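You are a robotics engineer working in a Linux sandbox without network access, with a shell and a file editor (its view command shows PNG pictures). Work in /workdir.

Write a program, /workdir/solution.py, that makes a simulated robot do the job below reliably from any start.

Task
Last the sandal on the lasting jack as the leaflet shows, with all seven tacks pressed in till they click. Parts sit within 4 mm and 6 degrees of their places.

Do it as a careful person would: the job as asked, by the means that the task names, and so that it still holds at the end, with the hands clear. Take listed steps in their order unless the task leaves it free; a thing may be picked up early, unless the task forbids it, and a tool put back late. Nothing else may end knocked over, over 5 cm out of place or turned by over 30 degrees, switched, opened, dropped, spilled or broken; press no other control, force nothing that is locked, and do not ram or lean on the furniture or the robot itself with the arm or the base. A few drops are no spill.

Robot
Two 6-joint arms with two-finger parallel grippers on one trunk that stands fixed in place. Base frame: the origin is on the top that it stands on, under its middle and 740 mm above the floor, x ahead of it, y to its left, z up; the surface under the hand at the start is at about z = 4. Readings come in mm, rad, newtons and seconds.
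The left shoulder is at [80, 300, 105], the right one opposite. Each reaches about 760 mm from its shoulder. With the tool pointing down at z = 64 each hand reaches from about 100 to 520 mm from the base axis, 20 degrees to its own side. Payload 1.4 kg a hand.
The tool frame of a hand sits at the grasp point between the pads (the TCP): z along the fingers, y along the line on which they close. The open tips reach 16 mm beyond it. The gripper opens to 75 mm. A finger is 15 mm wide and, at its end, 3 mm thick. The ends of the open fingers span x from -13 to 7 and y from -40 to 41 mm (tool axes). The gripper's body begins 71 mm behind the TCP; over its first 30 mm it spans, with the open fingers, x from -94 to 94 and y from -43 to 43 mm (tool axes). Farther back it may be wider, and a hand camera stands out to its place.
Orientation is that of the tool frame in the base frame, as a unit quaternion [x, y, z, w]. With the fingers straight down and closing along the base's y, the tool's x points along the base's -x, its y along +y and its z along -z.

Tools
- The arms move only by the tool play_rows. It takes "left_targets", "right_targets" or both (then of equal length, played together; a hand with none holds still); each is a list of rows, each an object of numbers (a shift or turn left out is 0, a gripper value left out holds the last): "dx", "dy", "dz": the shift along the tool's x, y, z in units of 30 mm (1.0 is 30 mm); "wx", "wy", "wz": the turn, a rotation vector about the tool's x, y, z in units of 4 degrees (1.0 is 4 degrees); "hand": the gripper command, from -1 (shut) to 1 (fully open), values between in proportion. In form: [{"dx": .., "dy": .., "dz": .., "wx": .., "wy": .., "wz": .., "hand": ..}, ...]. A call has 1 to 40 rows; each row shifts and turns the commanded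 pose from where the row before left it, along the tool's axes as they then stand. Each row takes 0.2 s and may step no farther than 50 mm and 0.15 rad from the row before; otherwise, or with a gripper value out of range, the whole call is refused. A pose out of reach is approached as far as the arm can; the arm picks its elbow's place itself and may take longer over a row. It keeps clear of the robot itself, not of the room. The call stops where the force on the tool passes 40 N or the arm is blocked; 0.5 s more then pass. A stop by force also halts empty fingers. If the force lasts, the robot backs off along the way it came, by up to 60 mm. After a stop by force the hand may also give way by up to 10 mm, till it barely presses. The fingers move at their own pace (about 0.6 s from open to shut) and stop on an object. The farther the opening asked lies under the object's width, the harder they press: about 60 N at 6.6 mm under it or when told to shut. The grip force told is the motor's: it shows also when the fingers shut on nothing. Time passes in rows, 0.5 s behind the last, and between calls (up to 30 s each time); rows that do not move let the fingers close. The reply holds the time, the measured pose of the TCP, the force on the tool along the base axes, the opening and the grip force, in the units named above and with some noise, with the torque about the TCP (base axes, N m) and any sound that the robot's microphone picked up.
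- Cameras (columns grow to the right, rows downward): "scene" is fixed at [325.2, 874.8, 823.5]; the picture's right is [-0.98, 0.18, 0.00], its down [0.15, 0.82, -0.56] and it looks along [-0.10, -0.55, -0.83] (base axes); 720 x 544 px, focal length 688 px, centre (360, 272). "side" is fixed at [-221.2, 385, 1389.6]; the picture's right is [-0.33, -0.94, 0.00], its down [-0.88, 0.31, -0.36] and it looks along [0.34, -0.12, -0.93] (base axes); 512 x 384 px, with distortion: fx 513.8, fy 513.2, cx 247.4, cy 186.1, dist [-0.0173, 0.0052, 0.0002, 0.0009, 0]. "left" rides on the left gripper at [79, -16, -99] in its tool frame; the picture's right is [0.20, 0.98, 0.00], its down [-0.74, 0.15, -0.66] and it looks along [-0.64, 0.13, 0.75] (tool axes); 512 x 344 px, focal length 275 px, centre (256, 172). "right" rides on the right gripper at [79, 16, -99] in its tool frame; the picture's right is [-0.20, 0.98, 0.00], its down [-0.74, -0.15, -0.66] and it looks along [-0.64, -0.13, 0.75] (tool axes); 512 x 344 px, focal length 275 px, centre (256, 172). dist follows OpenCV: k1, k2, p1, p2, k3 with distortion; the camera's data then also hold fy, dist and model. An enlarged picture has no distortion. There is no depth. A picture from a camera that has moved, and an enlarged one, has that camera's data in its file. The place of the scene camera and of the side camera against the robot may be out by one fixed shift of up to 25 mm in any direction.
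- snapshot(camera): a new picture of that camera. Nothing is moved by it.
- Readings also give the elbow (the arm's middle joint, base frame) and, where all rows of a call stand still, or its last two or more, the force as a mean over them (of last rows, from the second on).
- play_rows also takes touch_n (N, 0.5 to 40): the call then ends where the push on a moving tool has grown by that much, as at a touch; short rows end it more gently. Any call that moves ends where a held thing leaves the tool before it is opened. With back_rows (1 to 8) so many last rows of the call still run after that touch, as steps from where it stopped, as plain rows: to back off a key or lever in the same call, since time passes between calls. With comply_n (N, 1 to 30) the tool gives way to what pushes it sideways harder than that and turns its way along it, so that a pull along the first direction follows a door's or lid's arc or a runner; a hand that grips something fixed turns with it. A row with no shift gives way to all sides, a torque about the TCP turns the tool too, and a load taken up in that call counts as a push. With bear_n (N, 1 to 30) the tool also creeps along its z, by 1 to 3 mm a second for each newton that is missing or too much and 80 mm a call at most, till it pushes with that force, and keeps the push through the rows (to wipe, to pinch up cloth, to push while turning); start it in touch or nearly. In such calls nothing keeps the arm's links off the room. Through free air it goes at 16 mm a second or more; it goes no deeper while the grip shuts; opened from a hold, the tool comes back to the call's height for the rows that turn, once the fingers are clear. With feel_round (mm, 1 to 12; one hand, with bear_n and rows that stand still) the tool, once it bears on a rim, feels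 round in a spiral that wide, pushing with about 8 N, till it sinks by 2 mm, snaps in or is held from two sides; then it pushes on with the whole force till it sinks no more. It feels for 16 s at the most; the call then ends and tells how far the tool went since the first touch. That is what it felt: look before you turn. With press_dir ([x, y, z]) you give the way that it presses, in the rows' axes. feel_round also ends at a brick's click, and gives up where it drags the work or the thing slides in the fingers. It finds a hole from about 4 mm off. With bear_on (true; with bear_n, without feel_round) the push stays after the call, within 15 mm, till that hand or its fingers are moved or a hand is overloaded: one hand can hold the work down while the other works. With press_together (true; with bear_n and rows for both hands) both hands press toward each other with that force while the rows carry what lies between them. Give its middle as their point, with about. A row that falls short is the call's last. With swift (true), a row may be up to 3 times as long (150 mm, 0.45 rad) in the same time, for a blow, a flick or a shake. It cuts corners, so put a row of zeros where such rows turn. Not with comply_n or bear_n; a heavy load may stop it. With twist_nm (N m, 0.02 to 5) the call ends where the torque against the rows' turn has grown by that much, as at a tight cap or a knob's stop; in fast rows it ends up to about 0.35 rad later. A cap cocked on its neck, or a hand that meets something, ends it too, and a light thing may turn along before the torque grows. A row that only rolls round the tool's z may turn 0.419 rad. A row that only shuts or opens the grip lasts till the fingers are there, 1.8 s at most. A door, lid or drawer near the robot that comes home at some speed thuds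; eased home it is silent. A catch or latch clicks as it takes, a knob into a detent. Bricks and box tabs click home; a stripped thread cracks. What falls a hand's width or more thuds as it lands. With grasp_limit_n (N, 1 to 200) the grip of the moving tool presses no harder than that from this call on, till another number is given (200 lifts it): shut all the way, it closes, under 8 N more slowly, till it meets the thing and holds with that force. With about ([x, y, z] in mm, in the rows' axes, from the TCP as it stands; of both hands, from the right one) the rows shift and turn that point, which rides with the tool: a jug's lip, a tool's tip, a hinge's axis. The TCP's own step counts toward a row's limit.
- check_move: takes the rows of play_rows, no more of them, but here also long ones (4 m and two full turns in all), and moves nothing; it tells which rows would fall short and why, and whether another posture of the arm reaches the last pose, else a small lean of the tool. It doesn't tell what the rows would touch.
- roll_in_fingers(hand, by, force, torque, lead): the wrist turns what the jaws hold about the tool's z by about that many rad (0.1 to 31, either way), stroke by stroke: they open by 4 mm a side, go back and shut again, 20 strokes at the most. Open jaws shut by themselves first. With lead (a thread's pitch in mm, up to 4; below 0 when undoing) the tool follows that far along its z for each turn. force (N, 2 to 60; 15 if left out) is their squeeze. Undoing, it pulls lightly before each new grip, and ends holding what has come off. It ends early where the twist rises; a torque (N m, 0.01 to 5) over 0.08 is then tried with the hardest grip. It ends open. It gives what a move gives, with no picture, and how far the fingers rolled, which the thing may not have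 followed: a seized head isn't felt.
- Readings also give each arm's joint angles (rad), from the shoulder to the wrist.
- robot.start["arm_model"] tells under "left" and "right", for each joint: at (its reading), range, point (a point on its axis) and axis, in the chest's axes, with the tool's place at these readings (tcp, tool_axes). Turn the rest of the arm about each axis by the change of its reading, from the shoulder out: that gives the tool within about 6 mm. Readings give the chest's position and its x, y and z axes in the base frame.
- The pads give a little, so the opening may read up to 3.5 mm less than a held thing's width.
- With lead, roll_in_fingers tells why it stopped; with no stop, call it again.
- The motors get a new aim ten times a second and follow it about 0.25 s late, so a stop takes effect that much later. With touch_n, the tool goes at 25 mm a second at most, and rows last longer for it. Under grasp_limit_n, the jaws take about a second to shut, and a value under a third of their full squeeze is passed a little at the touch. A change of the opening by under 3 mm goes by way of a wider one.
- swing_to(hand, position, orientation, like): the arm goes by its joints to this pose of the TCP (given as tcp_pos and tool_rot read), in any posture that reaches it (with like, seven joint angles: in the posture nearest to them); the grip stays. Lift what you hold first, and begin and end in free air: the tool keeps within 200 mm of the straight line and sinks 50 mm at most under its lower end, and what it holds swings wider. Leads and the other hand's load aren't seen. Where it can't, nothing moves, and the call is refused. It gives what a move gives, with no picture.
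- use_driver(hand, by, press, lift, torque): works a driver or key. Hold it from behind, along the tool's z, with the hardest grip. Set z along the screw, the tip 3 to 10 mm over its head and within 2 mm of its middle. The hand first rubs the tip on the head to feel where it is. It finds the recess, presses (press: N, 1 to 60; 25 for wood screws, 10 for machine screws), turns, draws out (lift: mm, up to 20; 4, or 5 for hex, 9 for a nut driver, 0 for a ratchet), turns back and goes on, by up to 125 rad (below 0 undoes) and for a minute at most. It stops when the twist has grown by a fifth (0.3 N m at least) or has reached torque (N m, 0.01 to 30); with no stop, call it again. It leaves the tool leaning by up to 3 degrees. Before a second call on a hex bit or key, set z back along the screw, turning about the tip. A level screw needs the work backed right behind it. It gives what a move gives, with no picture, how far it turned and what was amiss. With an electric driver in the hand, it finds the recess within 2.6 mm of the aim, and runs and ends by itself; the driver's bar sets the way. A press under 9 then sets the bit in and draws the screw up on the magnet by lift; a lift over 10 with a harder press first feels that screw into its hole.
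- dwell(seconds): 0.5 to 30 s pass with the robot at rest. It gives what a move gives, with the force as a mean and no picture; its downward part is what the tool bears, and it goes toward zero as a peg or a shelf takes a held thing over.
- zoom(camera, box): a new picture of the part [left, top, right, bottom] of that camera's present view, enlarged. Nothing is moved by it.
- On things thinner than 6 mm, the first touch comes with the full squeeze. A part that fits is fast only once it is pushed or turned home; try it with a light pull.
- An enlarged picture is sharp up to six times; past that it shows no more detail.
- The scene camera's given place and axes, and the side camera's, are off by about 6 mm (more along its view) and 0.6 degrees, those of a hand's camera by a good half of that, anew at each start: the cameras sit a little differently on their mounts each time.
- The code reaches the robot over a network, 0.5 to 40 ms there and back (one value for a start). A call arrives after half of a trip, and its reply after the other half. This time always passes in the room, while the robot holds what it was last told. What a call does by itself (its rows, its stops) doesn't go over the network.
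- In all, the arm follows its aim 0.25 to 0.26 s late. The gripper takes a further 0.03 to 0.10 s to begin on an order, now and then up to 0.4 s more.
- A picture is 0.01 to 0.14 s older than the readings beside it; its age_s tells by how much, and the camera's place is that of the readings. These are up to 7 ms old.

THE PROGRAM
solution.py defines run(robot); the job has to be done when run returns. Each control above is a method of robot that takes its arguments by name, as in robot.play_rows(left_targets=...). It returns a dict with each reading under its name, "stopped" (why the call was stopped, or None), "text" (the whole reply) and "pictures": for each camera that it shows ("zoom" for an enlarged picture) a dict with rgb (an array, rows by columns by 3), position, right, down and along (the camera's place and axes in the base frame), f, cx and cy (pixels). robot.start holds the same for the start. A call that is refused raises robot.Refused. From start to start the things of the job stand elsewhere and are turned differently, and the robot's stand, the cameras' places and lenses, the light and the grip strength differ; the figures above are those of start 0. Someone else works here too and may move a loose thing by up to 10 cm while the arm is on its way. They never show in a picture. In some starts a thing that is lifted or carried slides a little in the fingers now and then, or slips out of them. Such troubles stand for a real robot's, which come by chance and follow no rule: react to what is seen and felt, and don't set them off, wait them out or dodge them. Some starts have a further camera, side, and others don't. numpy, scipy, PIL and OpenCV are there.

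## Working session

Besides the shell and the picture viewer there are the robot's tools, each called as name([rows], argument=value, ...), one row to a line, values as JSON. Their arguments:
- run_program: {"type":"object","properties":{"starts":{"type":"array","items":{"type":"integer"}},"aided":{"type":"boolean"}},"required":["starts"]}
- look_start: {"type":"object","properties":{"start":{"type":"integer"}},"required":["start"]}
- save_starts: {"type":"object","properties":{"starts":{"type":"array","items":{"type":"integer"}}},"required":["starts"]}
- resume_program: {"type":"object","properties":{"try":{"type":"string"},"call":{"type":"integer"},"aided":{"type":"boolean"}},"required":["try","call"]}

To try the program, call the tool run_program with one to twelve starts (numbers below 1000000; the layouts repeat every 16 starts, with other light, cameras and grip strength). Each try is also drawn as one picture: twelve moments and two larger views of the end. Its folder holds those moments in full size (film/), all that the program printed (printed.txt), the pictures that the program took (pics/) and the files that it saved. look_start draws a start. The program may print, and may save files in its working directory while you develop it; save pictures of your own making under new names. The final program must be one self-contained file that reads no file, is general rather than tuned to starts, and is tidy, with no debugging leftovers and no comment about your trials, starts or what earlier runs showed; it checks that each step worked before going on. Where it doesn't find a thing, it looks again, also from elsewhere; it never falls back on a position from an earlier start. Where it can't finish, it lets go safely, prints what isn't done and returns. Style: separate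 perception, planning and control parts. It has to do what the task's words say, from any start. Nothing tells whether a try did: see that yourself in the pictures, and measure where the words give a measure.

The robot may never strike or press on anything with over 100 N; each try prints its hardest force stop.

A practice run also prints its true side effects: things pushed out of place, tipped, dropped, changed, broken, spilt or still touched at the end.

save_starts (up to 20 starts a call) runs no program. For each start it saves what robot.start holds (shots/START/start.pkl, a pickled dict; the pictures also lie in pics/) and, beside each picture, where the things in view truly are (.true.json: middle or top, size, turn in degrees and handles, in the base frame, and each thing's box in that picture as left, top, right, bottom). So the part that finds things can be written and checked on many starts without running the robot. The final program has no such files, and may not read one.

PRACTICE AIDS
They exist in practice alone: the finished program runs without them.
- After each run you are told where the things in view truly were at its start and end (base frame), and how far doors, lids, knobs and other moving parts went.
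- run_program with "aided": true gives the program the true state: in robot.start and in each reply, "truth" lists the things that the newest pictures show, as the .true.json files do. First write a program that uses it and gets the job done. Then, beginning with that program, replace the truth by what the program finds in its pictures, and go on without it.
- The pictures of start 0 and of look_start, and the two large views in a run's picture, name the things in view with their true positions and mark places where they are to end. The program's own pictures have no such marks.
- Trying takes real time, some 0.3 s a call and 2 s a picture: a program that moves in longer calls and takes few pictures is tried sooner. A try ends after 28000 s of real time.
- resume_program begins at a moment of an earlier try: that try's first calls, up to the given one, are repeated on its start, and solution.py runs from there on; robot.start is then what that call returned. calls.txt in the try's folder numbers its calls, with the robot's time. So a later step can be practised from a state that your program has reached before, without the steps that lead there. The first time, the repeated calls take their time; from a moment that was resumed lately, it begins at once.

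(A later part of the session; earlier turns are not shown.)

```bash
cd /workdir && cat src/h_job.py
```

```text
# ======================================================================
# Control: bringing a held thing to its place, by sight
# ======================================================================

class Mounting:
    """A held thing on its way onto the jack or the last (the base). The other arm watches from the side.

    Poses of the thing, and the focus (the points that matter most once it is in place), are in the base's frame.
    """

    def __init__(self, job, work, place, focus, border):
        self.job, self.scene, self.work, self.thing, self.arm = job, job.scene, work, work.arm.held, work.arm
        self.shape, self.base = self.scene.base_for(self.thing)
        self.way = inv(self.base) @ work.way
        self.focus, self.border = np.array(focus, float), border
        self.views, self.offsets, self.touched = [], {}, False
        self.own = apply(inv(self.way[-1] if place is None else place), focus)
        self.along = X if self.thing.part in SLIDING else Z

    def tool(self, T):
        """The tool pose that gives the thing this pose on the base."""
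        return self.base @ T @ inv(self.arm.in_hand)

    def miss(self, T):
        """How far the thing's points of the focus are from where the pose T puts them."""
        return apply(inv(self.base) @ self.thing.pose, self.own) - apply(T, self.own)

    def look(self, arm):
        return arm.look(np.r_[apply(self.base, self.focus), apply(self.thing.pose, self.own)], self.border)

    def look_from_both(self):
        return [self.look(arm) for arm in (self.arm.partner, self.arm) if not arm.parked]

    def measure_afresh(self, reach, goal):
        """Measures from the sides that tell most, for a thing that is next lined up at the goal.

        These pictures are kept, since one side alone tells little of depth. After a touch they count for the base only.
        """
        watcher, self.views, self.touched = self.arm.partner, [], False
        tools = np.array([self.arm.pose, self.tool(goal), self.tool(self.way[-1])])
        focus = apply(self.base @ goal, self.own)
        for q in plan_watch(self.scene, watcher, (self.shape, self.base), focus, tools, self.base[:3, :3] @ self.along):
            if joint_span(q, watcher.q) > 1:
                offset = self.offsets.get(watcher.hand.stand, np.eye(4))
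                self.job.go(watcher, q, OPEN)
                self.offsets[watcher.hand.stand] = offset
            self.views.append(self.look(watcher))
        self.views.append(self.look(self.arm))
        self.fit([], reach)

    def measure(self):
        self.fit(self.look_from_both(), 3)

    def fit(self, fresh, reach):
        """Updates the poses of the base and of the thing in the fingers; they may be off by about reach (mm)."""
        arm, part, views, found = self.arm, self.thing.part, self.views + fresh, []
        for reach, slipped in zip(reach * np.array([1, 1.6, 0.6, 2.8]), [self.touched] * 3 + [True]):
            slipped = slipped and bool(fresh)
            offsets, sigma = dict(self.offsets), (reach / 9 if slipped else 1) * np.array([4, 1.5, 4, 0.05, 0.15, 0.05])
            bodies = [Body(self.shape, self.base, (4, 4, 3, 0.012, 0.012, 0.03)),
                      Body(part.mesh, arm.in_hand, sigma, arm.name, self.views if slipped else ())]
            base, held = fit_shapes(bodies, views, reach, samples=450, offsets=offsets)
            say("  measured %d %.2f %.2f | %.2f %.2f w%.2f" % (len(views), base.support, base.seen, held.support, held.seen, held.weakest), "base", (apply(inv(self.base) @ base.pose, self.focus) - self.focus).mean(0).round(1), (rotvec(inv(self.base) @ base.pose) / DEG).round(1), "held", (apply(held.pose, self.own) - apply(arm.in_hand, self.own)).mean(0).round(1), (rotvec(held.pose @ inv(arm.in_hand)) / DEG).round(1), base.slips.get(arm.partner.hand.stand))  #D
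            base.support *= self.scene.may_bear(part, base.pose)
            found.append((base.support + held.support + held.weakest / 2 - 0.03 * len(found) - 0.1 * slipped, base, held, offsets))
            if base.support > 0.55 and held.weakest > (0.58 if fresh else 0.7):
                break
        _, base, held, self.offsets = max(found, key=lambda fit: fit[0])
        for view in fresh or views:  #D
            draw("m", view, [(self.shape, base.drawn[view]), (part.mesh, held.drawn[view])])  #D
        if base.support < 0.45:
            raise Trouble(f"the place for the {part.name} is not where it was")
        if held.support < 0.45:
            raise Trouble(f"the {part.name} is not held as it should be")
        self.base = base.pose
        arm.hold(self.thing, held.pose)
        if part is not LAST:
            self.scene.move_assembly(base.pose)

    def come_near(self):
        self.job.reach(self.arm, self.tool(self.way[0]))
        self.measure_afresh(5, self.way[1])

    def line_up(self, T, within=0.5):
        """Moves the thing freely to a pose, and corrects it by sight."""
        self.arm.move([self.tool(T)], 8)
        for _ in range(3):
            self.settle(T, within)
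            if self.touched:
                self.measure_afresh(4, T)
            else:
                self.measure()
            miss = self.miss(T)
            say("  lined up", miss.round(1).tolist())  #D
            if np.linalg.norm(miss - 0.7 * np.outer(miss @ self.along, self.along), axis=1).max() < 1.6 * within:
                return
        self.settle(T, within)

    def settle(self, T, within, **options):
        point = apply(self.arm.in_hand, self.own.mean(0))
        self.arm.settle(self.tool(T), point, within, self.base[:3, :3] @ self.along, **options)

    def go_on(self, poses, step=4):
        """Moves the thing on through poses, where it may touch. Returns how far it stays from the last one."""
        self.touched = True
        self.arm.move([self.tool(T) for T in poses], step, free=False)
        say("  short", self.miss(poses[-1]).round(1).tolist(), (rotvec(inv(self.base @ poses[-1]) @ self.thing.pose) / DEG).round(1), self.arm.force)  #D
        return self.miss(poses[-1]).mean(0)

    def thread(self, above, depth, circles=(0.8, 1.4, 2.0)):
        """Lowers the thing from a pose by a depth at which holes and pins have met.

        Where it is held up, it feels round in circles; if that fails, it is lifted and tried again a little aside.
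        """
        inside = shifted(above, -depth * Z)
        for aside in np.r_[[0 * Z, 0 * Z], 1.2 * compass(4)]:
            self.line_up(shifted(above, aside))
            short = self.go_on([shifted(inside, aside)])
            for radius in circles:
                if short[2] > 1.7:
                    short = self.go_on(shifted(inside, aside + radius * compass(8)[np.r_[0:8, 0]]), 1.0)
            self.measure()
            miss = self.miss(inside)
            say("  threaded", miss.round(1).tolist())  #D
            if miss[:, 2].max() < 2.2 and np.linalg.norm(miss[:, :2], axis=1).max() < 3:
                return
        raise Trouble(f"the {self.thing.part.name} does not go on")

    def slide(self, place):
        """Slides the thing along the sole to its place. Where it catches, it goes back and on again at another height."""
        for lift in (1.5, 0.5, 2.6, 1.5):
            along = self.miss(place).mean(0)[0]
            for share in (1, 0.5, 0) if abs(along) > 20 else (1, 0):
                short, sideways, _ = self.go_on([shifted(place, [share * along, 0, lift])], 6)
                if abs(sideways) > 5:
                    raise Trouble(f"the {self.thing.part.name} is pushed aside")
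            if short * np.sign(along) < 3:
                return
            self.go_on([shifted(place, [short + 6 * np.sign(along), 0, lift])])
        raise Trouble(f"the {self.thing.part.name} does not slide home")

    def press_in(self, entry):
        """Presses the held tack in. Its tip enters the tab's hole, which lies aside by the entry, and draws that along.

        Where the tip is held up, the tack is lifted, measured and tried again a little aside.
        """
        arm, seat = self.arm, shifted(self.way[-1], -2 * Z)
        for aside in np.r_[[0 * Z, 0 * Z], 1.8 * compass(4)]:
            self.line_up(shifted(self.way[1], entry + aside), 0.4)
            height = 12.2 + self.go_on([shifted(seat, entry + aside + 12.2 * Z)])[2]
            self.settle(shifted(seat, aside + height * Z), 0.6, tries=3, free=False)
            arm.snapped, aim = False, aside + 9 * Z
            for force, highest in ((4, np.inf), (6.5, 9.3), (9.5, np.inf)):
                bend = arm.press([self.tool(shifted(seat, aim))], arm.in_hand[:3, 3], -force * Z)
                miss = self.miss(seat)[0]
                say("  pressed", force, miss.round(1), round(bend, 1), arm.force, arm.snapped)  #D
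                if arm.snapped:
                    return
                if miss[2] + bend > highest:
                    break
                aim = miss - 3 * Z
            else:
                return
            arm.relax()
        raise Trouble("the tack does not go in")

    def release(self, rest, within=np.inf):
        """Lets go of the thing, which is to settle in the pose rest. Returns the pose in which it is then seen.

        If it does not seem to be there, within so many mm, it is looked at again from other sides.
        """
        thing, guesses = self.thing, [rest, inv(self.base) @ self.thing.pose]
        self.job.let_go(self.arm, self.work)
        thing.pose, self.border = self.base @ rest, self.border + 10
        seen = self.scene.inspect(thing, guesses, self.views + self.look_from_both(), self.views, self.offsets)
        if seen is None or max(misfit(seen, rest, apply(rest, self.own))) > within:
            seen = self.scene.inspect(thing, guesses, self.job.view_closely(thing.middle, max(thing.part.radius, 20)))
        if seen is None:
            self.job.seek_again(thing)
            raise Trouble(f"the {thing.part.name} has not stayed where it was put")
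        return seen


# ======================================================================
# The job
# ======================================================================

def laid_flat(T, z):
    return pose([T[0, 3], T[1, 3], z], rot(Z * math.atan2(T[1, 0], T[0, 0])))


def misfit(T, place, points):
    """By how much the pose T has these points off their places, at the most: sideways and in height.

    Nothing can lie lower than its place, so half of that is put down to the measurement.
    """
    off = apply(T @ inv(place), points) - points
    return np.linalg.norm(off[:, :2], axis=1).max(), np.maximum(off[:, 2], -off[:, 2] / 2).max()


def tab_holes(part):
    return np.array([(x, y, TAB_TOP) for x, y in HOLES[part.name] if y])


class Job(Handling):
    MOST_TRIES = 12

    def __init__(self, robot):
        super().__init__(robot)
        self.tries, self.pushes, self.cleared = collections.Counter(), collections.Counter(), False
        self.heard, self.clicked = set(), set()     # the holes at which a tack has been heard to click, and is known to be home

    def mount_last(self, last):
        work = self.fetch(last, goal_site(self.scene, last, pose()))
        checkpoint(self, "last held")  #D
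        mounting = Mounting(self, work, None, [(-19.5, 0, 61), (19.5, 0, 61)], 75)
        mounting.come_near()
        mounting.thread(mounting.way[1], 10, ())
        for T in (mounting.way[2], shifted(LAST_ON_JACK, 6 * Z), LAST_ON_JACK):
            mounting.go_on([T])
        seen = mounting.release(LAST_ON_JACK, 3.5)
        sideways, height = misfit(seen, LAST_ON_JACK, apply(LAST_ON_JACK, [(30, 0, -40), (110, 20, 0), (110, -20, 0)]))
        say("  verdict", sideways, height)  #D
        last.placed = bool(sideways < 4.5 and height < 3.5)

    def mount_sheet(self, thing):
        place = PLACES[thing.part]
        work = self.fetch(thing, goal_site(self.scene, thing, place))
        checkpoint(self, thing.part.name + " held")  #D
        mounting = Mounting(self, work, None, PIN_TIPS, 60 if thing.part is INSOLE_PART else 35)
        mounting.come_near()
        mounting.thread(mounting.way[1], 8)
        rest = laid_flat(mounting.way[-1], place[2, 3])
        seen = mounting.release(rest, 2.5)
        say("  verdict", misfit(seen, rest, PIN_TIPS), misfit(seen, rest, apply(rest, thing.part.corners)))  #D
        if max(misfit(seen, rest, PIN_TIPS)) < 2.5 and max(misfit(seen, rest, apply(rest, thing.part.corners))) < 6:
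            thing.pose, thing.placed = self.scene.thing(LAST).pose @ place, True

    def hang(self, thing):
        """Slides a strap or the heel piece onto the last, as far as the hold allows."""
        place = PLACES[thing.part]
        work = self.fetch(thing, goal_site(self.scene, thing, place))
        checkpoint(self, thing.part.name + " held")  #D
        mounting = Mounting(self, work, place, tab_holes(thing.part), 45)
        say("  way", mounting.way[:, :3, 3].round(1).tolist())  #D
        mounting.come_near()
        mounting.line_up(mounting.way[1], 0.7)
        mounting.go_on(mounting.way[2:], 6)
        mounting.measure()
        if abs(mounting.miss(mounting.way[-1]).mean(0)[1]) > 6:
            raise Trouble(f"the {thing.part.name} is pushed aside")
        if gap(mounting.way[-1], place)[0] < 1:
            mounting.along = Z
            mounting.line_up(shifted(place, 1.0 * Z))
        mounting.release(laid_flat(inv(mounting.base) @ thing.pose, TAB_TOP))

    def slide_home(self, thing):
        """Takes a strap or the heel piece where it hangs on the last, and slides it to its place."""
        place = PLACES[thing.part]
        plan = plan_direct(self.arms, *slide_sites(self.scene, thing, place))
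        if plan is None:
            raise Trouble(f"no hand can slide the {thing.part.name} home")
        _, take, work = plan
        try:
            if not self.close_on(thing, take):
                raise Trouble(f"the {thing.part.name} is not held as it should be")
            mounting = Mounting(self, work, place, tab_holes(thing.part), 45)
            mounting.measure_afresh(5, place)
            mounting.slide(place)
            mounting.along = Z
            mounting.line_up(shifted(place, 1.0 * Z))
        except Trouble:
            if take.arm.held:
                self.let_go(take.arm, take)
            raise
        mounting.release(laid_flat(inv(mounting.base) @ thing.pose, TAB_TOP))

    def mount_piece(self, thing):
        """One stage in bringing a strap or the heel piece to its place. The more tries it has had, the less it must be true."""
        last, place = self.scene.thing(LAST), PLACES[thing.part]

        def within(sideways, height):
            off = misfit(inv(last.pose) @ thing.pose, place, tab_holes(thing.part))
            say("  verdict", np.round(off, 1))  #D
            return thing in self.scene.lying() and off[0] < sideways and off[1] < height

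        tolerance = min(1.0 + 0.3 * self.tries[thing.part, None], 3.0)
        if not within(90, 9):
            self.hang(thing)
        elif not within(tolerance - 0.5, 2.5):
            self.slide_home(thing)
        if within(tolerance, 2.5):
            thing.pose, thing.placed = last.pose @ laid_flat(inv(last.pose) @ thing.pose, TAB_TOP), True

    def choose_tack(self, goal):
        """The tack in a hand, or else the one that is best got to the goal."""
        tacks = self.scene.loose(TACK)
        held = [arm.held for arm in self.arms if arm.held in tacks]
        plans = [] if held else [plan_direct(self.arms, pick_site(self.scene, tack), goal) for tack in tacks]
        say("  tack costs", [plan and round(plan[0], 1) for plan in plans])  #D
        return held[0] if held else tacks[np.argmin([(plan[0] if plan else 20) + 2 * (len(t.missed) + t.fetches) for plan, t in zip(plans, tacks)])]

    def tab_offset(self, piece, hole, mounting):
        """By how much a hole of a strap or the heel piece lies aside of its place."""
        last = self.scene.thing(LAST)
        seen = self.scene.inspect(piece, [inv(last.pose) @ piece.pose], mounting.views, (), mounting.offsets)
        flat = laid_flat(inv(last.pose) @ piece.pose, TAB_TOP)
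        off = (apply(flat @ inv(PLACES[piece.part]), [*hole, 0]) - [*hole, 0]) * [1, 1, 0]
        say("  tab offset", off.round(1))  #D
        piece.pose, mounting.shape = last.pose @ flat, self.scene.assembly()
        if (seen is None or np.linalg.norm(off) > 3.5) and not self.tacked(piece):
            piece.placed = False
            raise Trouble(f"the {piece.part.name} has shifted")
        return off

    def tacked(self, thing):
        """Whether a thing is held by a tack that is home, or is one."""
        if thing.part is TACK:
            return any(self.scene.tack_at(hole) is thing for hole in self.clicked)
        return any(thing.part is INSOLE_PART or hole[1] and hole in HOLES.get(thing.part.name, []) for hole in self.clicked)

    def judge_tack(self, tack, hole, seen):
        """Notes whether a tack that is seen in this pose on the last stands in its hole, and whether it is home."""
        off = seen[:3, 3] - tack_place(hole)[:3, 3]
        say("  verdict", off.round(1), hole in self.heard)  #D
        tack.placed = bool(np.linalg.norm(off[:2]) < 3.5 and seen[2, 2] > 0.97)
        if tack.placed and off[2] < 1.3 + 0.5 * self.pushes[hole] and (hole in self.heard or self.pushes[hole] > 1):
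            self.clicked.add(hole)
            tack.pose = self.scene.thing(LAST).pose @ tack_place(hole)

    def set_tack(self, part, hole):
        """Presses a tack into one of the holes that go with a part. A tack that is stuck there is drawn out first."""
        place = tack_place(hole)
        tack = self.scene.tack_at(hole)
        if tack:
            tack.placed, self.pushes[hole] = False, 0
        goal = goal_site(self.scene, tack or self.scene.loose(TACK)[0], place)
        tack = tack or self.choose_tack(goal)
        work = self.fetch(tack, goal)
        checkpoint(self, "tack held")  #D
        mounting = Mounting(self, work, None, [apply(place, -TACK_PIN * Z)], 34)
        mounting.come_near()
        mounting.press_in(0.6 * self.tab_offset(self.scene.thing(part), hole, mounting) if hole[1] else 0 * Z)
        try:
            seen = mounting.release(shifted(mounting.way[-1], -0.5 * Z), 4)
        finally:
            self.heard |= {hole} if work.arm.snapped else set()
        self.judge_tack(tack, hole, seen)

    def push_home(self, tack, hole):
        """Presses on a tack that stands in its hole with the shut fingertips."""
        tack.placed, last = True, self.scene.thing(LAST)
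        work = next(iter(push_site(self.scene, tack).all(self.arms)), None)
        if work is None:
            raise Trouble("no hand can press on the tack")
        arm, on_last = work.arm, inv(last.pose) @ work.way[-1] @ work.grasp.pose
        self.reach(arm, shifted(last.pose @ on_last, -30 * work.direction), 0)
        fit = fit_shape(self.scene.assembly(), last.pose, [arm.look(tack.middle[None], 45)], 6, (4, 4, 2, 0.01, 0.01, 0.02))
        if fit.support < 0.45:
            raise Trouble("the last is not where it was")
        self.scene.move_assembly(fit.pose)
        tool, point = last.pose @ on_last, apply(inv(work.grasp.pose), (TACK_HEAD + 3) * Z)
        arm.move([tool], 8)
        arm.settle(tool, point, 0.8)
        arm.snapped = False
        for force in (4, 9, 15, 22):
            arm.press([shifted(arm.pose, -5 * Z)], point, -force * Z)
            say("  pushed", force, (arm.pose[:3, 3] - tool[:3, 3]).round(1), arm.force, arm.snapped)  #D
            if arm.snapped:
                break
        arm.back_out()
        self.pushes[hole] += 1
        seen = tack_place(hole)
        if arm.snapped:
            self.heard.add(hole)
        else:
            seen = self.scene.inspect(tack, [inv(last.pose) @ tack.pose, seen], self.view_closely(tack.middle, 20))
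        if seen is None:
            tack.placed = False
            self.seek_again(tack)
        else:
            self.judge_tack(tack, hole, seen)

    def clear_the_way(self):
        """Sets aside what lies where the mounted last would keep the hands from it."""
        for thing in self.scene.lying():
            if thing.part is not LAST and thing in self.scene.things and under_the_work(self.scene, thing):
                self.set_aside(thing)
        self.cleared = True

    def seems_in_place(self, thing, views):
        part, last = thing.part, self.scene.thing(LAST)
        place = inv(last.pose) @ thing.pose
        seen = self.scene.inspect(thing, [place], views)
        colour = np.mean([shade(part, thing.pose, view, LAST) for view in views])
        points = tab_holes(part) if part in SLIDING else place[None, :3, 3] if part is TACK else PIN_TIPS
        say("  audit", part.name, round(colour, 2), seen is not None and misfit(seen, place, points))  #D
        thing.pose = last.pose @ place
        return seen is not None and colour > -0.1 and max(misfit(seen, place, points)) < 3.5

    def audit(self):
        """Looks whether all that was put in place is still there; what is not counts as loose or as lost."""
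        last, views = self.scene.thing(LAST), self.view_sandal()
        seat = self.scene.jack @ LAST_ON_JACK
        fits = [fit_shape(self.scene.assembly(), T, views, reach, (5, 5, 3, 0.02, 0.02, 0.04), [(JACK, self.scene.jack)])
                for T, reach in ((last.pose, 4), (seat, 5), (seat, 10))]
        whole = max(fits, key=lambda fit: fit.support + self.scene.may_bear(INSOLE_PART, fit.pose))
        say("  audit", round(whole.support, 2), dpose(last.pose, whole.pose), dpose(seat, whole.pose))  #D
        self.scene.move_assembly(whole.pose if self.scene.may_bear(INSOLE_PART, whole.pose) else seat)
        if max(whole.support, fit_shape(LAST.mesh, last.pose, views, 3, (3, 3, 1.5, 0.02, 0.02, 0.05), self.scene.blockers(last)).support) < 0.3:
            raise Trouble("the last is not where it was")
        for thing in [t for t in self.scene.things if t.placed and t is not last and not self.tacked(t)]:
            if not (self.seems_in_place(thing, views) or self.seems_in_place(thing, self.view_closely(thing.middle, thing.part.radius))):
                thing.placed = False
                self.seek_again(thing)

    def steps_left(self):
        """The leaflet's steps that are not done: a part, and the hole if a tack is to go through it."""
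        placed = [thing.part for thing in self.scene.things if thing.placed]
        return [(part, hole) for part in PLACES for hole in [None] * (part not in placed) + HOLES.get(part.name, [])
                if hole not in self.clicked]

    def do_step(self, part, hole):
        say("STEP", part.name, hole, self.tries[part, hole])  #D
        needed = TACK if hole else part
        for arm in self.arms:
            if arm.held and arm.held.part is not needed:
                self.set_aside(arm.held)
        standing = hole and self.scene.tack_at(hole)
        if standing and self.pushes[hole] < 3:
            self.push_home(standing, hole)
        elif not (standing or self.scene.loose(needed)) or len(self.scene.lost) > self.sought:
            self.find_missing(needed)
            report(self)  #D
        elif not self.cleared:
            self.clear_the_way()
        elif hole:
            self.tries[part, hole] += 1
            self.set_tack(part, hole)
        else:
            self.tries[part, hole] += 1
            mount = self.mount_last if part is LAST else self.mount_piece if part in SLIDING else self.mount_sheet
            mount(self.scene.thing(part))

    def take_bearings(self, setbacks):
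        """After a setback, or if something was heard to fall, puts the hands in order and checks the sandal."""
        if setbacks or any(arm.thudded for arm in self.arms):
            self.recover(afresh=setbacks > 1)
            for arm in self.arms:
                arm.thudded = False
            if any(thing.placed for thing in self.scene.things):
                self.audit()

    def do(self):
        """Works through the steps. After a setback a step is tried again."""
        setbacks = []
        while self.steps_left() and max(len(setbacks), self.tries[self.steps_left()[0]]) < self.MOST_TRIES:
            try:
                self.take_bearings(len(setbacks))
                self.do_step(*self.steps_left()[0])
                if not self.steps_left():
                    self.audit()
                setbacks = []
            except (Trouble, self.robot.Refused) as trouble:
                say("TROUBLE", trouble)  #D
                setbacks.append(trouble)
            checkpoint(self, "after step")  #D
        if self.steps_left():
            raise setbacks[-1] if setbacks else Trouble("a part does not come to its place")

    def withdraw(self):
        """Lays down what the hands still hold, and takes them clear."""
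        with contextlib.suppress(Trouble):
            self.recover(afresh=True)
        for arm in self.arms + self.arms:
            if not arm.parked:
                with contextlib.suppress(Trouble):
                    self.park(arm)


def run(robot):
    job = Job(robot)
    try:
        job.survey()
        job.do()
    except (Trouble, robot.Refused) as trouble:
        left = [f"the tack at {hole} mm" if hole else f"the {part.name}" for part, hole in job.steps_left()]
        print(f"Stopped, as {trouble}. Not in place: {', '.join(left)}.")
    job.withdraw()
```

```bash
cd /workdir && cat src/g_hands.py
```

```text
# ======================================================================
# Control: taking things up, changing the hold, and bringing them to their places
# ======================================================================

class Handling(Lookout):
    def refit(self, thing, views, reach):
        """Updates the pose of a thing that is not in the hand which took the pictures."""
        leaning = all(abs(np.dot(rest[2, :3], thing.pose[2, :3])) < 0.995 for rest in thing.part.rests) and thing.part is not TACK
        tilt = 0.06 if leaning else 0.015
        fit = fit_shape(thing.part.mesh, thing.pose, views, reach, (8, 8, 2.5, tilt, tilt, 0.15), self.scene.blockers(thing))
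        say("  refit", thing.part.name, round(fit.support, 2), round(fit.seen, 2), (thing.part.middle(fit.pose) - thing.middle).round(1), dpose(thing.pose, fit.pose))  #D
        draw("refit", views[-1], [(thing.part.mesh, fit.pose)])  #D
        if fit.support < 0.45 or fit.seen < min(0.15, 6 / thing.part.radius) or shade(thing.part, fit.pose, views[-1]) < -0.3:
            return False
        thing.pose = fit.pose
        return True

    def seek_again(self, thing):
        """Looks for a thing around where it was."""
        self.views = []
        fit = self.examine(thing.part, thing.middle, [thing.pose], [thing])
        if fit.merit > 0.68 and not self.scene.has(thing.part, fit.pose, [thing]):
            thing.pose = fit.pose
        else:
            self.scene.lose(thing)

    def feel_in_hand(self, arm, views, reach):
        """Updates the pose of the held thing in the fingers. Returns False if the pictures show that it is not there."""
        part = arm.held.part
        for looseness in (0.001 if part is TACK else 1, 2.5):
            turns = looseness * np.array([0.04, 0.12, 0.04])
            fit = fit_shape(part.mesh, arm.in_hand, views, reach + looseness, (3, 0.7, 3, *turns), self.scene.blockers(arm.held), arm.name)
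            if fit.support > 0.4:
                break
        say("  in hand", part.name, round(fit.support, 2), round(fit.seen, 2), dpose(arm.in_hand @ pose(inv(arm.in_hand)[:3, 3]), fit.pose @ pose(inv(arm.in_hand)[:3, 3])))  #D
        draw("inhand", views[-1], [(part.mesh, views[-1].hand.tool @ fit.pose)])  #D
        if fit.seen < 0.12 or fit.support < 0.4:
            return fit.seen < 0.12
        sight = unit(part.middle(fit.pose) - arm.calibration.mount()[:3, 3]) * (part is TACK)      # too small to tell its distance
        arm.hold(arm.held, shifted(fit.pose, sight * np.dot(sight, part.middle(arm.in_hand) - part.middle(fit.pose))))
        return True

    def size_up(self, thing, work, earlier=()):
        """Brings the open hand over a thing, or after an earlier look nearer to it, and measures it. Returns all the views."""
        arm, (back, reach) = work.arm, (16, 3) if earlier else (45, 8)
        before = thing.pose = thing.pose if earlier else work.way[-1]
        tool = shifted(thing.pose @ work.grasp.pose, -back * work.direction)
        if earlier:
            arm.move([tool])
        else:
            self.reach(arm, tool, work.opening)
        views = [*earlier, arm.look(apply(thing.pose, thing.part.corners), reach + 4)]
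        if not self.refit(thing, views, reach):
            arm.back_out(14)
            self.seek_again(thing)
            thing.missed += [work.grasp.pose] * int(np.linalg.norm(thing.middle - thing.part.middle(before)) < 8)
            raise Trouble(f"the {thing.part.name} is not where it was")
        if thing.part is TACK:
            thing.pose = spun_like(thing.pose, before)
        return views

    def close_on(self, thing, work, views=None):
        """Brings the open hand to a thing, by sight, and shuts it. Returns whether the fingers hold something."""
        arm, grasp = work.arm, work.grasp
        self.size_up(thing, work, views or self.size_up(thing, work))
        tool = thing.pose @ grasp.pose
        touching = grasp.touching and (thing.part is not INSOLE_PART or thing.lowest < 6)
        above = shifted(tool, -2.5 * touching * work.direction)
        arm.move([above], 7, free=False)
        arm.settle(above, within=0.8, along=0.7 * work.direction, tries=4, free=False)
        if touching:
            arm.touch_down(work.direction, 2.5)
        arm.grip(0, 60 if thing.part is LAST or thing.part is TACK and 5 < grasp.width < 20 else 25)
        self.views = []
        in_hand = inv(arm.pose) @ thing.pose
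        say("  shut", thing.part.name, arm.opening, _STATE["reply"][arm.name + "_gripper_force"], "for", round(grasp.width, 1), dpose(tool, arm.pose))  #D
        arm.grasp = grasp
        arm.hold(thing, squeezed(in_hand, inv(grasp.pose)))
        return grasp.width - 5.5 < arm.opening < grasp.width * 1.1 + 3

    def take(self, thing, goal, waiting=()):
        """Takes a thing up, after what hinders that. It is planned anew if the robot or a close look speaks against it."""
        waiting = [*waiting, thing]
        while other := hindrance(self.scene, thing, waiting):
            self.set_aside(other, waiting)
            waiting.append(other)
        for _ in range(14):
            work = (len(thing.missed) < 4 or thing.lowest > 40) and plan_pick(self.scene, thing, goal)
            if not work:
                break
            arm, tool = work.arm, work.way[-1] @ work.grasp.pose
            self.make_way(arm)
            if arm.may_reach(tool, work.opening):
                say("PICK", thing.part.name, arm.name, "width %.1f open %.1f cost %.2f+%.2f" % (work.grasp.width, work.opening, work.cost, work.grasp.cost), tool[:3, 2])  #D
                views = self.size_up(thing, work)
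                as_planned = np.less(gap(tool, thing.pose @ work.grasp.pose), (2.5, 0.06)).all()
                if as_planned or pick_site(self.scene, thing).work(arm, work.grasp):
                    return self.pick(thing, work, views)
        self.seek_again(thing)
        if thing in self.scene.things and thing.lowest < 40:
            self.rake(thing)
        raise Trouble(f"no hand can get at the {thing.part.name}")

    def rake(self, thing):
        """Drives a thing along the bench with the shut fingertips, to where hands have more room."""
        work, thing.missed = plan_rake(self.scene, thing), []
        if work is None:
            return
        arm, shift, start = work.arm, work.way[0, :3, 3] - work.way[-1, :3, 3], work.way[-1] @ work.grasp.pose
        say("RAKE", thing.part.name, arm.name, thing.middle.round(), shift.round(), start[:3, 3].round(), start[:3, 2], start[:3, 1], work.cost)  #D
        self.reach(arm, shifted(start, -45 * work.direction), 0)
        arm.move([shifted(start, -10 * work.direction), shifted(start, 3 * Z)], 8, free=False)
        arm.touch_down(-Z, 3)
        end = shifted(arm.pose, shift + (-1 if thing.part in (SHANK_PART, INSOLE_PART) else 2.5) * Z)
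        arm.move([shifted(end, -shift), end, shifted(end, 3 * Z - 5 * unit(shift))], 6, free=False)
        thing.pose = shifted(thing.pose, shift - 5 * unit(shift))
        arm.trail = [plan_retreat(self.scene, arm, work.direction)]
        arm.back_out(12)
        self.seek_again(thing)

    def pick(self, thing, work, views):
        arm = work.arm
        if self.close_on(thing, work, views):
            start = arm.pose
            arm.move([shifted(start, T[:3, 3] - work.way[-1][:3, 3]) for T in work.way[-2::-1]], 10)
            arm.trail = []
            if self.feel_in_hand(arm, [arm.look(apply(thing.pose, thing.part.corners))], 4):
                return
            if thing.part is TACK and arm.opening > 1.5:
                self.set_aside(thing)
            else:
                arm.move([shifted(start, 2 * Z)], 10, free=False)
        if arm.held:
            thing.missed.append(work.grasp.pose)
            self.let_go(arm, work)
            self.seek_again(thing)
        raise Trouble(f"the {thing.part.name} is not held as it should be")

    def let_go(self, arm, work):
        """Opens the hand and draws it back."""
        arm.hold(None)
        with contextlib.suppress(Stopped):
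            arm.relax()
        arm.grip(work.opening)
        arm.trail = [plan_retreat(self.scene, arm, work.direction)]
        arm.back_out(12)

    def lay_down(self, work):
        arm, thing = work.arm, work.arm.held
        say("LAY", thing.part.name, work.way[-1][:3, 3])  #D
        self.reach(arm, work.way[0] @ inv(arm.in_hand))
        tool = work.way[-1] @ inv(arm.in_hand)
        arm.move([shifted(tool, (4 - min(tip_height(tool, work.grasp.width), 0)) * Z)], 10)
        arm.touch_down(-Z, 4)
        self.let_go(arm, work)
        thing.pose, self.views = work.way[-1], []
        if not self.refit(thing, [arm.look(apply(thing.pose, thing.part.corners), 12)], 8):
            self.seek_again(thing)
        if thing not in self.scene.things:
            raise Trouble(f"the {thing.part.name} is lost")

    def set_aside(self, thing, waiting=()):
        """Lays a thing down on a free part of the bench."""
        say("SET ASIDE", thing.part.name)  #D
        thing.asides += 1
        if thing in self.scene.lying():
            self.take(thing, None, waiting)
        work = plan_laying_down(self.scene, next(arm for arm in self.arms if arm.held is thing))
        if work is None:
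            raise Trouble(f"there is no room to lay the {thing.part.name} down")
        self.lay_down(work)

    def recover(self, afresh):
        """Draws the hands back into free air and checks what they hold. To start afresh, they lay it down."""
        for arm in self.arms:
            arm.back_out()
        for arm in self.arms:
            thing = arm.held
            if thing and arm.opening < arm.grasp.width - 7:
                say("LOST", thing.part.name)  #D
                arm.hold(None)
                self.scene.lose(thing)
                self.views = []
            elif thing and (not self.feel_in_hand(arm, [arm.look(apply(thing.pose, thing.part.corners), 15)], 8) or afresh):
                if work := plan_laying_down(self.scene, arm):
                    self.lay_down(work)

    def hand_over(self, giver, T, goal):
        """Holds the thing up in the pose T, and has the other hand take it with a grasp that works at the goal."""
        thing, taker = giver.held, giver.partner
        say("HAND OVER", thing.part.name, T[:3, 3])  #D
        self.reach(giver, T @ inv(giver.in_hand))
        site = handover_site(self.scene, thing.part, thing.pose, giver, giver.q, giver.grasp, self.scene.hard_clouds([thing]))
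        plan = plan_direct([taker], site, goal)
        if plan is None:
            raise Trouble(f"the {taker.name} hand cannot get at the {thing.part.name}")
        if not self.close_on(thing, plan[1]):
            self.let_go(taker, plan[1])
            giver.hold(thing, giver.in_hand)
            raise Trouble(f"the {taker.name} hand has missed the {thing.part.name}")
        self.let_go(giver, Work(giver, giver.grasp, None, thing.pose[:3, :3] @ giver.grasp.approach, giver.grasp.width + 12, 0))
        self.park(giver)
        self.feel_in_hand(taker, [taker.look(apply(thing.pose, thing.part.corners))], 5)

    def fetch(self, thing, goal):
        """Gets a thing into a hand, with a hold that works at the goal. Returns the work to be done there."""
        thing.fetches += 1
        for _ in range(7):
            if thing not in self.scene.things:
                raise Trouble(f"the {thing.part.name} is lost")
            arm = next((arm for arm in self.arms if arm.held is thing), None)
            if arm is None:
                self.take(thing, goal)
                continue
            hold = present_hold(arm)
            work = goal.work(arm, hold.grasp) or goal.eased(1.8).work(arm, hold.grasp)
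            if any(arm.thudded for arm in self.arms):
                raise Trouble("something has fallen")
            if work:
                return work
            change = plan_change_of_hold(self.scene, thing, [hold], goal)
            if change is None:
                self.set_aside(thing)
            elif isinstance(change[2], Work):
                self.lay_down(change[2])
            else:
                self.hand_over(arm, change[2], goal)
        raise Trouble(f"no hold on the {thing.part.name} suits its place")
```

```bash
cd /workdir && cat src/e_arm.py
```

```text
# ======================================================================
# Control: one arm with its gripper and its camera
# ======================================================================

class Trouble(Exception):
    """A step did not go as planned."""


class Stopped(Trouble):
    """The robot ended a move before its last row."""


class Barred(Stopped):
    """The robot kept the arm from a pose."""


def eased(length):
    """The shares of a way at which its rows end; the length is given in longest rows."""
    for count in itertools.count(1):
        k = np.arange(count)
        pace = np.minimum(np.minimum((k + 1) / 2.2, ((count - k) / 3.6) ** 1.6), 1)
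        if pace.sum() >= length:
            return np.cumsum(pace) / pace.sum()


class Arm:
    """Poses and joint angles are the true ones, by the calibration, unless they are called readings."""

    STIFFNESS = np.array([80, 80, 80, 10, 10, 10.0])        # N m / rad
    FRICTION = np.array([2.6, 5.5, 5.5, 4.5, 2.8, 2.7]) / 1000      # rad by which a moving joint trails
    STICTION = np.array([6, 10, 12, 10, 10, 8]) / 1000              # and by which a resting one may stick
    MOST_LEAD = 0.19        # rad; an arm that trails by more counts as blocked
    BENDING = 0.05          # what the links give, as a share of what the motors give

    def __init__(self, robot, name):
        self.robot, self.name = robot, name
        self.kin = Kinematics(robot.start["arm_model"][name], np.round(np.array(robot.start["chest position"]) / 5) * 5)
        self.heading, self.bias, self.stand, self.held, self.in_hand = np.zeros(6), np.zeros(6), 0, None, None
        self.grasp = self.partner = None
        self.lens, self.mounts, self.barred, self.trail = robot.start["pictures"][name], [], [], []
        self.snapped = self.thudded = False     # what has been heard while this arm moved
        self.doubt = 0.0        # how little the commanded pose is known since a move was cut short (0 to 1)
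        self.read(robot.start)
        self.command, self.parked = self.kin.forward(self.q_read), False
        self.calibration = Calibration(self.kin, inv(self.reading) @ told_pose(self.lens))
        self.balls = hand_balls(np.sign(self.calibration.told_mount[1, 3]))

    def read(self, reply):
        self.reading = pose(reply[self.name + "_tcp_pos"], Rotation.from_quat(reply[self.name + "_tool_rot"]).as_matrix())
        self.q_read = self.kin.inverse(self.kin.level @ self.reading)
        self.opening, self.force = reply[self.name + "_opening"], np.array(reply[self.name + "_ft_force"])

    @property
    def q(self):
        return self.q_read + self.calibration.error(self.q_read, self.heading)

    @property
    def pose(self):
        return self.kin.forward(self.q)

    @property
    def camera(self):
        return self.pose @ self.calibration.mount()

    def learn_camera(self, views):
        """Takes the camera's told mount and its colour cast from all its pictures so far."""
        mounts = np.array(self.mounts)
        self.calibration.told_mount = pose(mounts[:, :3, 3].mean(0), Rotation.from_matrix(mounts[:, :3, :3]).mean().as_matrix())
        self.calibration.bench_hue = bench_hue(views)
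        for view in views:
            view.update()

    def level(self, change):
        self.kin.level, self.command = change @ self.kin.level, change @ self.command

    def margin(self, q):
        """How far (rad) postures are from the joints' ends, and from those that the robot does not allow."""
        margin = np.array(self.kin.margin(q - self.calibration.values[:6]))
        folded = (margin > 0) & ((q[..., 2] > 2.0) | (np.abs(q[..., 0]) > 1.5))
        if folded.any():
            room = guarded_room(self.kin, q[folded], 20) - 60 * np.maximum(q[folded][:, 2] - 2.45, 0)
            margin[folded] = np.minimum(margin[folded], LEAST_MARGIN + (room + 22) / 190)
        for barred in self.barred:
            margin = np.minimum(margin, joint_span(q, barred) / 200 - 0.1)
        return margin

    def hold(self, thing, in_hand=None):
        self.held, self.in_hand = thing, in_hand
        if thing:
            thing.pose = self.pose @ in_hand

    def give(self, q, force, point):
        """By how much the joints' commands must lead for a force (N) on the world at a point of the tool."""
        points, axes, tool = self.kin.joint_lines(q)
        return np.cross(axes, apply(tool, point) - points) @ force / 1000 / self.STIFFNESS

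    def carrying(self, q):
        if not self.held or self.held.part is not LAST:
            return 0
        return self.give(q, LAST_WEIGHT * Z, apply(self.in_hand, LAST_BALANCE))

    def resting(self):
        """The commanded pose under which the arm stays where it is and presses on nothing."""
        return self.kin.forward(self.q_read + self.bias + self.carrying(self.q))

    def rows(self, commands):
        steps = [inv(a) @ b for a, b in zip([self.command, *commands], commands)]
        values = [np.r_[step[:3, 3] / 30, rotvec(step) / (4 * DEG)].tolist() for step in steps]
        return [dict(zip(("dx", "dy", "dz", "wx", "wy", "wz"), row)) for row in values]

    def play(self, commands, opening=None, **options):
        """Plays commanded poses as rows; a step that is too long for a row takes several."""
        steps = [(a, b, int(np.divide(gap(a, b), (49, 0.145)).max()) + 1) for a, b in zip([self.command, *commands], commands)]
        poses = [self.command] + [blend(a, b, (k + 1) / count) for a, b, count in steps for k in range(count)]
        rows, self.command = self.rows(poses[1:]), commands[-1]
        if opening is not None:
            rows[0]["hand"] = float(np.clip(2 * opening / OPEN - 1, -1, 1))
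        self.stand, self.parked = self.stand + 1, False
        for first in range(0, len(rows), 40):
            reply = self.robot.play_rows(**{self.name + "_targets": rows[first:first + 40]}, **options)
            self.read(reply)
            self.partner.read(reply)
            heard = " ".join(line for line in reply["text"].splitlines() if "heard" in line)
            self.snapped |= "snap" in heard or "click" in heard
            self.thudded |= "thud" in heard
            if reply["stopped"]:
                self.command, self.doubt = self.resting(), 1.0
                raise Stopped(f"the {self.name} arm was stopped: {reply['stopped']}")
            if short := re.search(r"out of reach.*?row (\d+).*?short by ([\d.]+) mm and ([\d.]+) rad", reply["text"]):
                before, aim = poses[first + int(short[1]) - 1:][:2]
                share = np.divide([float(short[2]), float(short[3])], np.add(gap(before, aim), (0.5, 0.01))).max()
                self.command, self.doubt = blend(aim, before, min(share, 1)), 0.7
                raise Barred(f"the {self.name} arm has fallen short")

    def follow(self, path, opening=None, press=None, free=True):
        """Goes through postures, one a row. Each joint's command leads by what its friction and its load take.

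        press adds a lead for each row. Only a free arm learns from where it comes to rest.
        """
        q, start, heading, commands = self.q, self.q_read, self.heading, []
        lead = self.kin.inverse(self.command) - self.q_read - self.carrying(q) - self.bias
        lead = np.clip(lead, -self.STICTION, self.STICTION)
        for k, target in enumerate(path):
            way = np.sign(target - q) * (np.abs(target - q) > 0.0005)
            lead = np.where(way == 0, lead, way * np.maximum(way * lead, self.FRICTION))
            q, heading = np.where(way == 0, q, target), np.where(way == 0, heading, way)
            reading = q - self.calibration.error(q, heading)
            commands.append(reading + lead + self.bias + self.carrying(q) + (0 if press is None else press[k]))
        servo = dict(arm=self.name, before=self.q_read, old=self.kin.inverse(self.command), commands=np.array(commands), target=path[-1] - self.calibration.error(path[-1], heading), bias=self.bias, carrying=self.carrying(q), free=free, press=press)  #D
        if press is None:
            self.check(np.array(commands))
        before = start if len(path) < 3 else reading - 0.01 * heading
        self.heading = self.heading if len(path) < 3 else heading
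        try:
            self.play(self.kin.forward(np.array(commands)), opening)
        except Barred:
            self.barred += [path[-1]] * (press is None)
            raise
        finally:
            self.heading = np.clip(self.heading + (self.q_read - before) / self.calibration.PLAY[0], -1, 1)
            if self.held:
                self.held.pose = self.pose @ self.in_hand
        keep_servo(dict(servo, after=self.q_read))  #D
        if free:
            self.learn(commands[-1], self.q_read - start, heading)

    def learn(self, command, moved, heading):
        """Learns from where a free move has ended how the joints sag, and what the commanded pose truly is."""
        lead, far = command - self.q_read - self.carrying(self.q), np.abs(moved).max() > 0.1
        error = self.doubt * (lead - heading * self.FRICTION - self.bias)
        error += lead - error - np.clip(lead - error, -0.04, 0.04)
        self.command, lead = self.kin.forward(command - error), lead - error
        self.doubt = min(self.doubt / (1 + self.doubt * far), 0.6) * (self.doubt > 0.1)
        self.bias = self.bias + (0.6 if far else 0.3) * (moved * heading > 0.002) * (lead - heading * self.FRICTION - self.bias)
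        self.bias = np.clip(self.bias, lead - self.STICTION, lead + self.STICTION)

    def check(self, postures):
        """Asks the robot about a way that leads close to its own body, and bars the postures that it refuses."""
        rooms = guarded_room(self.kin, postures, self.opening)
        if rooms.min() < 40:
            some = postures[::-1][::len(postures) // 40 + 1][::-1]
            if "fall short" in self.robot.check_move(**{self.name + "_targets": self.rows(self.kin.forward(some))})["text"]:
                self.barred.append(postures[rooms.argmin()] + self.q - self.q_read)
                raise Trouble(f"the {self.name} arm may not go so near the robot")

    def may_reach(self, tool, opening):
        """Asks the robot about a tool pose close to its own body, and bars the posture if it is refused."""
        q = self.kin.inverse(tool)
        if guarded_room(self.kin, q, opening) > 30:
            return True
        if abs(opening - self.opening) > 3:
            self.grip(opening)
        rows = self.rows([self.kin.forward(q - self.calibration.error(q) + self.bias)])
        allowed = "no clear posture" not in self.robot.check_move(**{self.name + "_targets": rows})["text"]
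        self.barred += [q] * (not allowed)
        say("  may reach", self.name, tool[:3, 3].round(), allowed)  #D
        return allowed

    def paced(self, postures, step):
        """Rows along a fine chain of postures that start and end gently."""
        if np.isnan(postures).any() or self.margin(postures[1:]).min() < min(self.margin(postures[0]), 0) - 0.01:
            raise Trouble(f"the {self.name} arm cannot reach that far")
        tools = self.kin.forward(postures)
        gaps = np.array([gap(a, b) for a, b in zip(tools, tools[1:])])
        strain = np.abs([self.carrying(q) for q in postures[::-6]]).max(0)
        turns = np.abs(np.diff(postures, axis=0)) / np.maximum(0.8 * (self.MOST_LEAD - 1.25 * strain) - 0.015, 0.015)
        run = np.r_[0, np.cumsum(np.c_[gaps / [step, min(0.125, step / 180)], turns].max(1) + 1e-9)]
        marks = eased(run[-1]) * run[-1]
        return np.column_stack([np.interp(marks, run, joint) for joint in postures.T])

    def travel(self, route, opening=None):
        step, self.trail = 26 if self.held and self.held.part is LAST else 43, []
        self.follow(np.concatenate([self.paced(np.linspace(a, b, 30), step) for a, b in zip([self.q] + route, route)]), opening)

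    def line(self, poses, step):
        poses = [self.pose] + list(poses)
        self.trail += poses[:-1]
        fine = [blend(a, b, share) for a, b in zip(poses, poses[1:]) for share in np.arange(6) / 6] + poses[-1:]
        return self.paced(self.kin.inverse(np.array(fine)), step)

    def move(self, poses, step=14, opening=None, free=True):
        """Moves the tool in straight lines through poses."""
        self.follow(self.line(poses, step), opening, free=free)

    def back_out(self, step=8):
        """Goes back, without the loops, along the straight moves made since the tool was last in free air."""
        poses, k = [self.pose], len(self.trail)
        while k > 0:
            k = next((n for n in range(k) if gap(self.trail[n], poses[-1])[0] < 9), k - 1)
            poses.append(self.trail[k])
        if len(poses) > 1:
            self.move(poses[1:], step, free=False)
        self.trail = []

    def settle(self, T, point=(0, 0, 8), within=0.5, along=Z, tries=8, free=True):
        """Nudges the arm till a point of the tool is where the pose T puts it; along one direction it may be farther off.

        The joints stick and slip, so each nudge uses only the few that promise the least scatter.
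        """
        weights = np.eye(3) - 0.7 * np.outer(along, along)
        for attempt in range(tries):
            q, now = self.q, self.pose
            miss = np.r_[weights @ (apply(T, point) - apply(now, point)), 25 * rotvec(T @ inv(now))]
            say("    settle", miss.round(1))  #D
            if np.linalg.norm(miss) > 4 or np.linalg.norm(miss[3:]) > 0.8:
                self.move([T], 8, free=free)
                if attempt and np.linalg.norm(miss[:3]) > 4 and gap(now, self.pose)[0] < 0.6:
                    raise Trouble(f"the {self.name} hand is held up")
            elif np.linalg.norm(miss[:3]) < within * (1 + attempt / 10):
                break
            else:
                points, axes, _ = self.kin.joint_lines(q)
                levers, best = np.c_[np.cross(axes, apply(now, point) - points) @ weights, 25 * axes], (np.inf, 0)
                for joints in (list(c) for n in (1, 2, 3) for c in itertools.combinations(range(6), n)):
                    turns = np.zeros(6)
                    turns[joints] = np.linalg.lstsq(levers[joints].T, miss, rcond=None)[0]
                    cost = ((turns @ levers - miss) ** 2).sum() + ((0.0016 * levers[joints]) ** 2).sum() + 200 * turns @ turns
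                    best = (cost, turns) if cost < best[0] else best
                self.follow([q + best[1]], free=free)

    def grip(self, opening, force=200):
        self.play([self.command], opening, grasp_limit_n=force)

    def touch_down(self, direction, expected, most=8.0):
        """Creeps along a direction till the tool is held up, about the expected distance on. Returns how far it went."""
        start, ahead = self.pose, expected + 1.5
        while True:
            self.move([shifted(start, ahead * direction)], 4, free=False)
            gone = np.dot(self.pose[:3, 3] - start[:3, 3], direction)
            say("  touch", round(ahead, 1), round(gone, 1), self.force)  #D
            if ahead - gone > 1.4 or ahead > expected + most:
                return gone
            ahead += 2.0

    def press(self, poses, point, force, step=4):
        """Moves through poses while a point of the tool pushes with a force (N), or with what a soft posture bears.

        Returns by how much the links then bend, so that the tool is not as far along as it reads.
        """
        path = self.line(poses, step)
        path, lead = np.r_[path, path[-1:]], self.give(path[-1], force, point)
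        shares = np.minimum(0.5 + np.arange(len(path)) / 4, 1) * min(self.MOST_LEAD / np.abs(lead).max(), 1)
        with contextlib.suppress(Stopped):
            self.follow(path, press=np.outer(shares, lead), free=False)
        return self.BENDING * np.dot(apply(self.command, point) - apply(self.reading, point), unit(force))

    def relax(self):
        self.play([self.resting()])

    def look(self, points=None, border=6.0):
        """A picture, enlarged so that it just holds these points with a border (mm) around them."""
        width, height = self.lens["rgb"].shape[1::-1]
        span = width
        if points is not None:
            seen = apply(inv(self.camera), points)
            depth = np.maximum(seen[:, 2:], 30)
            pixels = self.lens["f"] * seen[:, :2] / depth + [self.lens["cx"], self.lens["cy"]]
            margin = self.lens["f"] * border / depth
            low, high = np.maximum((pixels - margin).min(0), 0), np.minimum((pixels + margin).max(0), [width, height])
            span = max(((high - low) * [1, width / height]).max(), width / 6)
        if span > 0.85 * width:
            picture = self.robot.snapshot(camera=self.name)["pictures"][self.name]
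        else:
            size = np.array([span, span * height / width])
            corner = np.clip((low + high - size) / 2, 0, [width, height] - size)
            picture = self.robot.zoom(camera=self.name, box=[float(v) for v in np.r_[corner, corner + size]])["pictures"]["zoom"]
        self.mounts.append(inv(self.reading) @ told_pose(picture))
        view = View(picture, self.calibration, self.heading, self.hand, self.beside)
        keep_view(self, view)  #D
        return view

    @property
    def hand(self):
        return Hand(self.name, (self.name, self.stand), self.pose, self.opening, self.held and (self.held.part.mesh, self.in_hand))

    @property
    def beside(self):
        return None if self.partner.parked else self.partner.hand

    def viewpoint(self, q):
        return Viewpoint(self.lens, self.calibration.mount(), self.hand._replace(tool=self.kin.forward(q)), self.beside)
```

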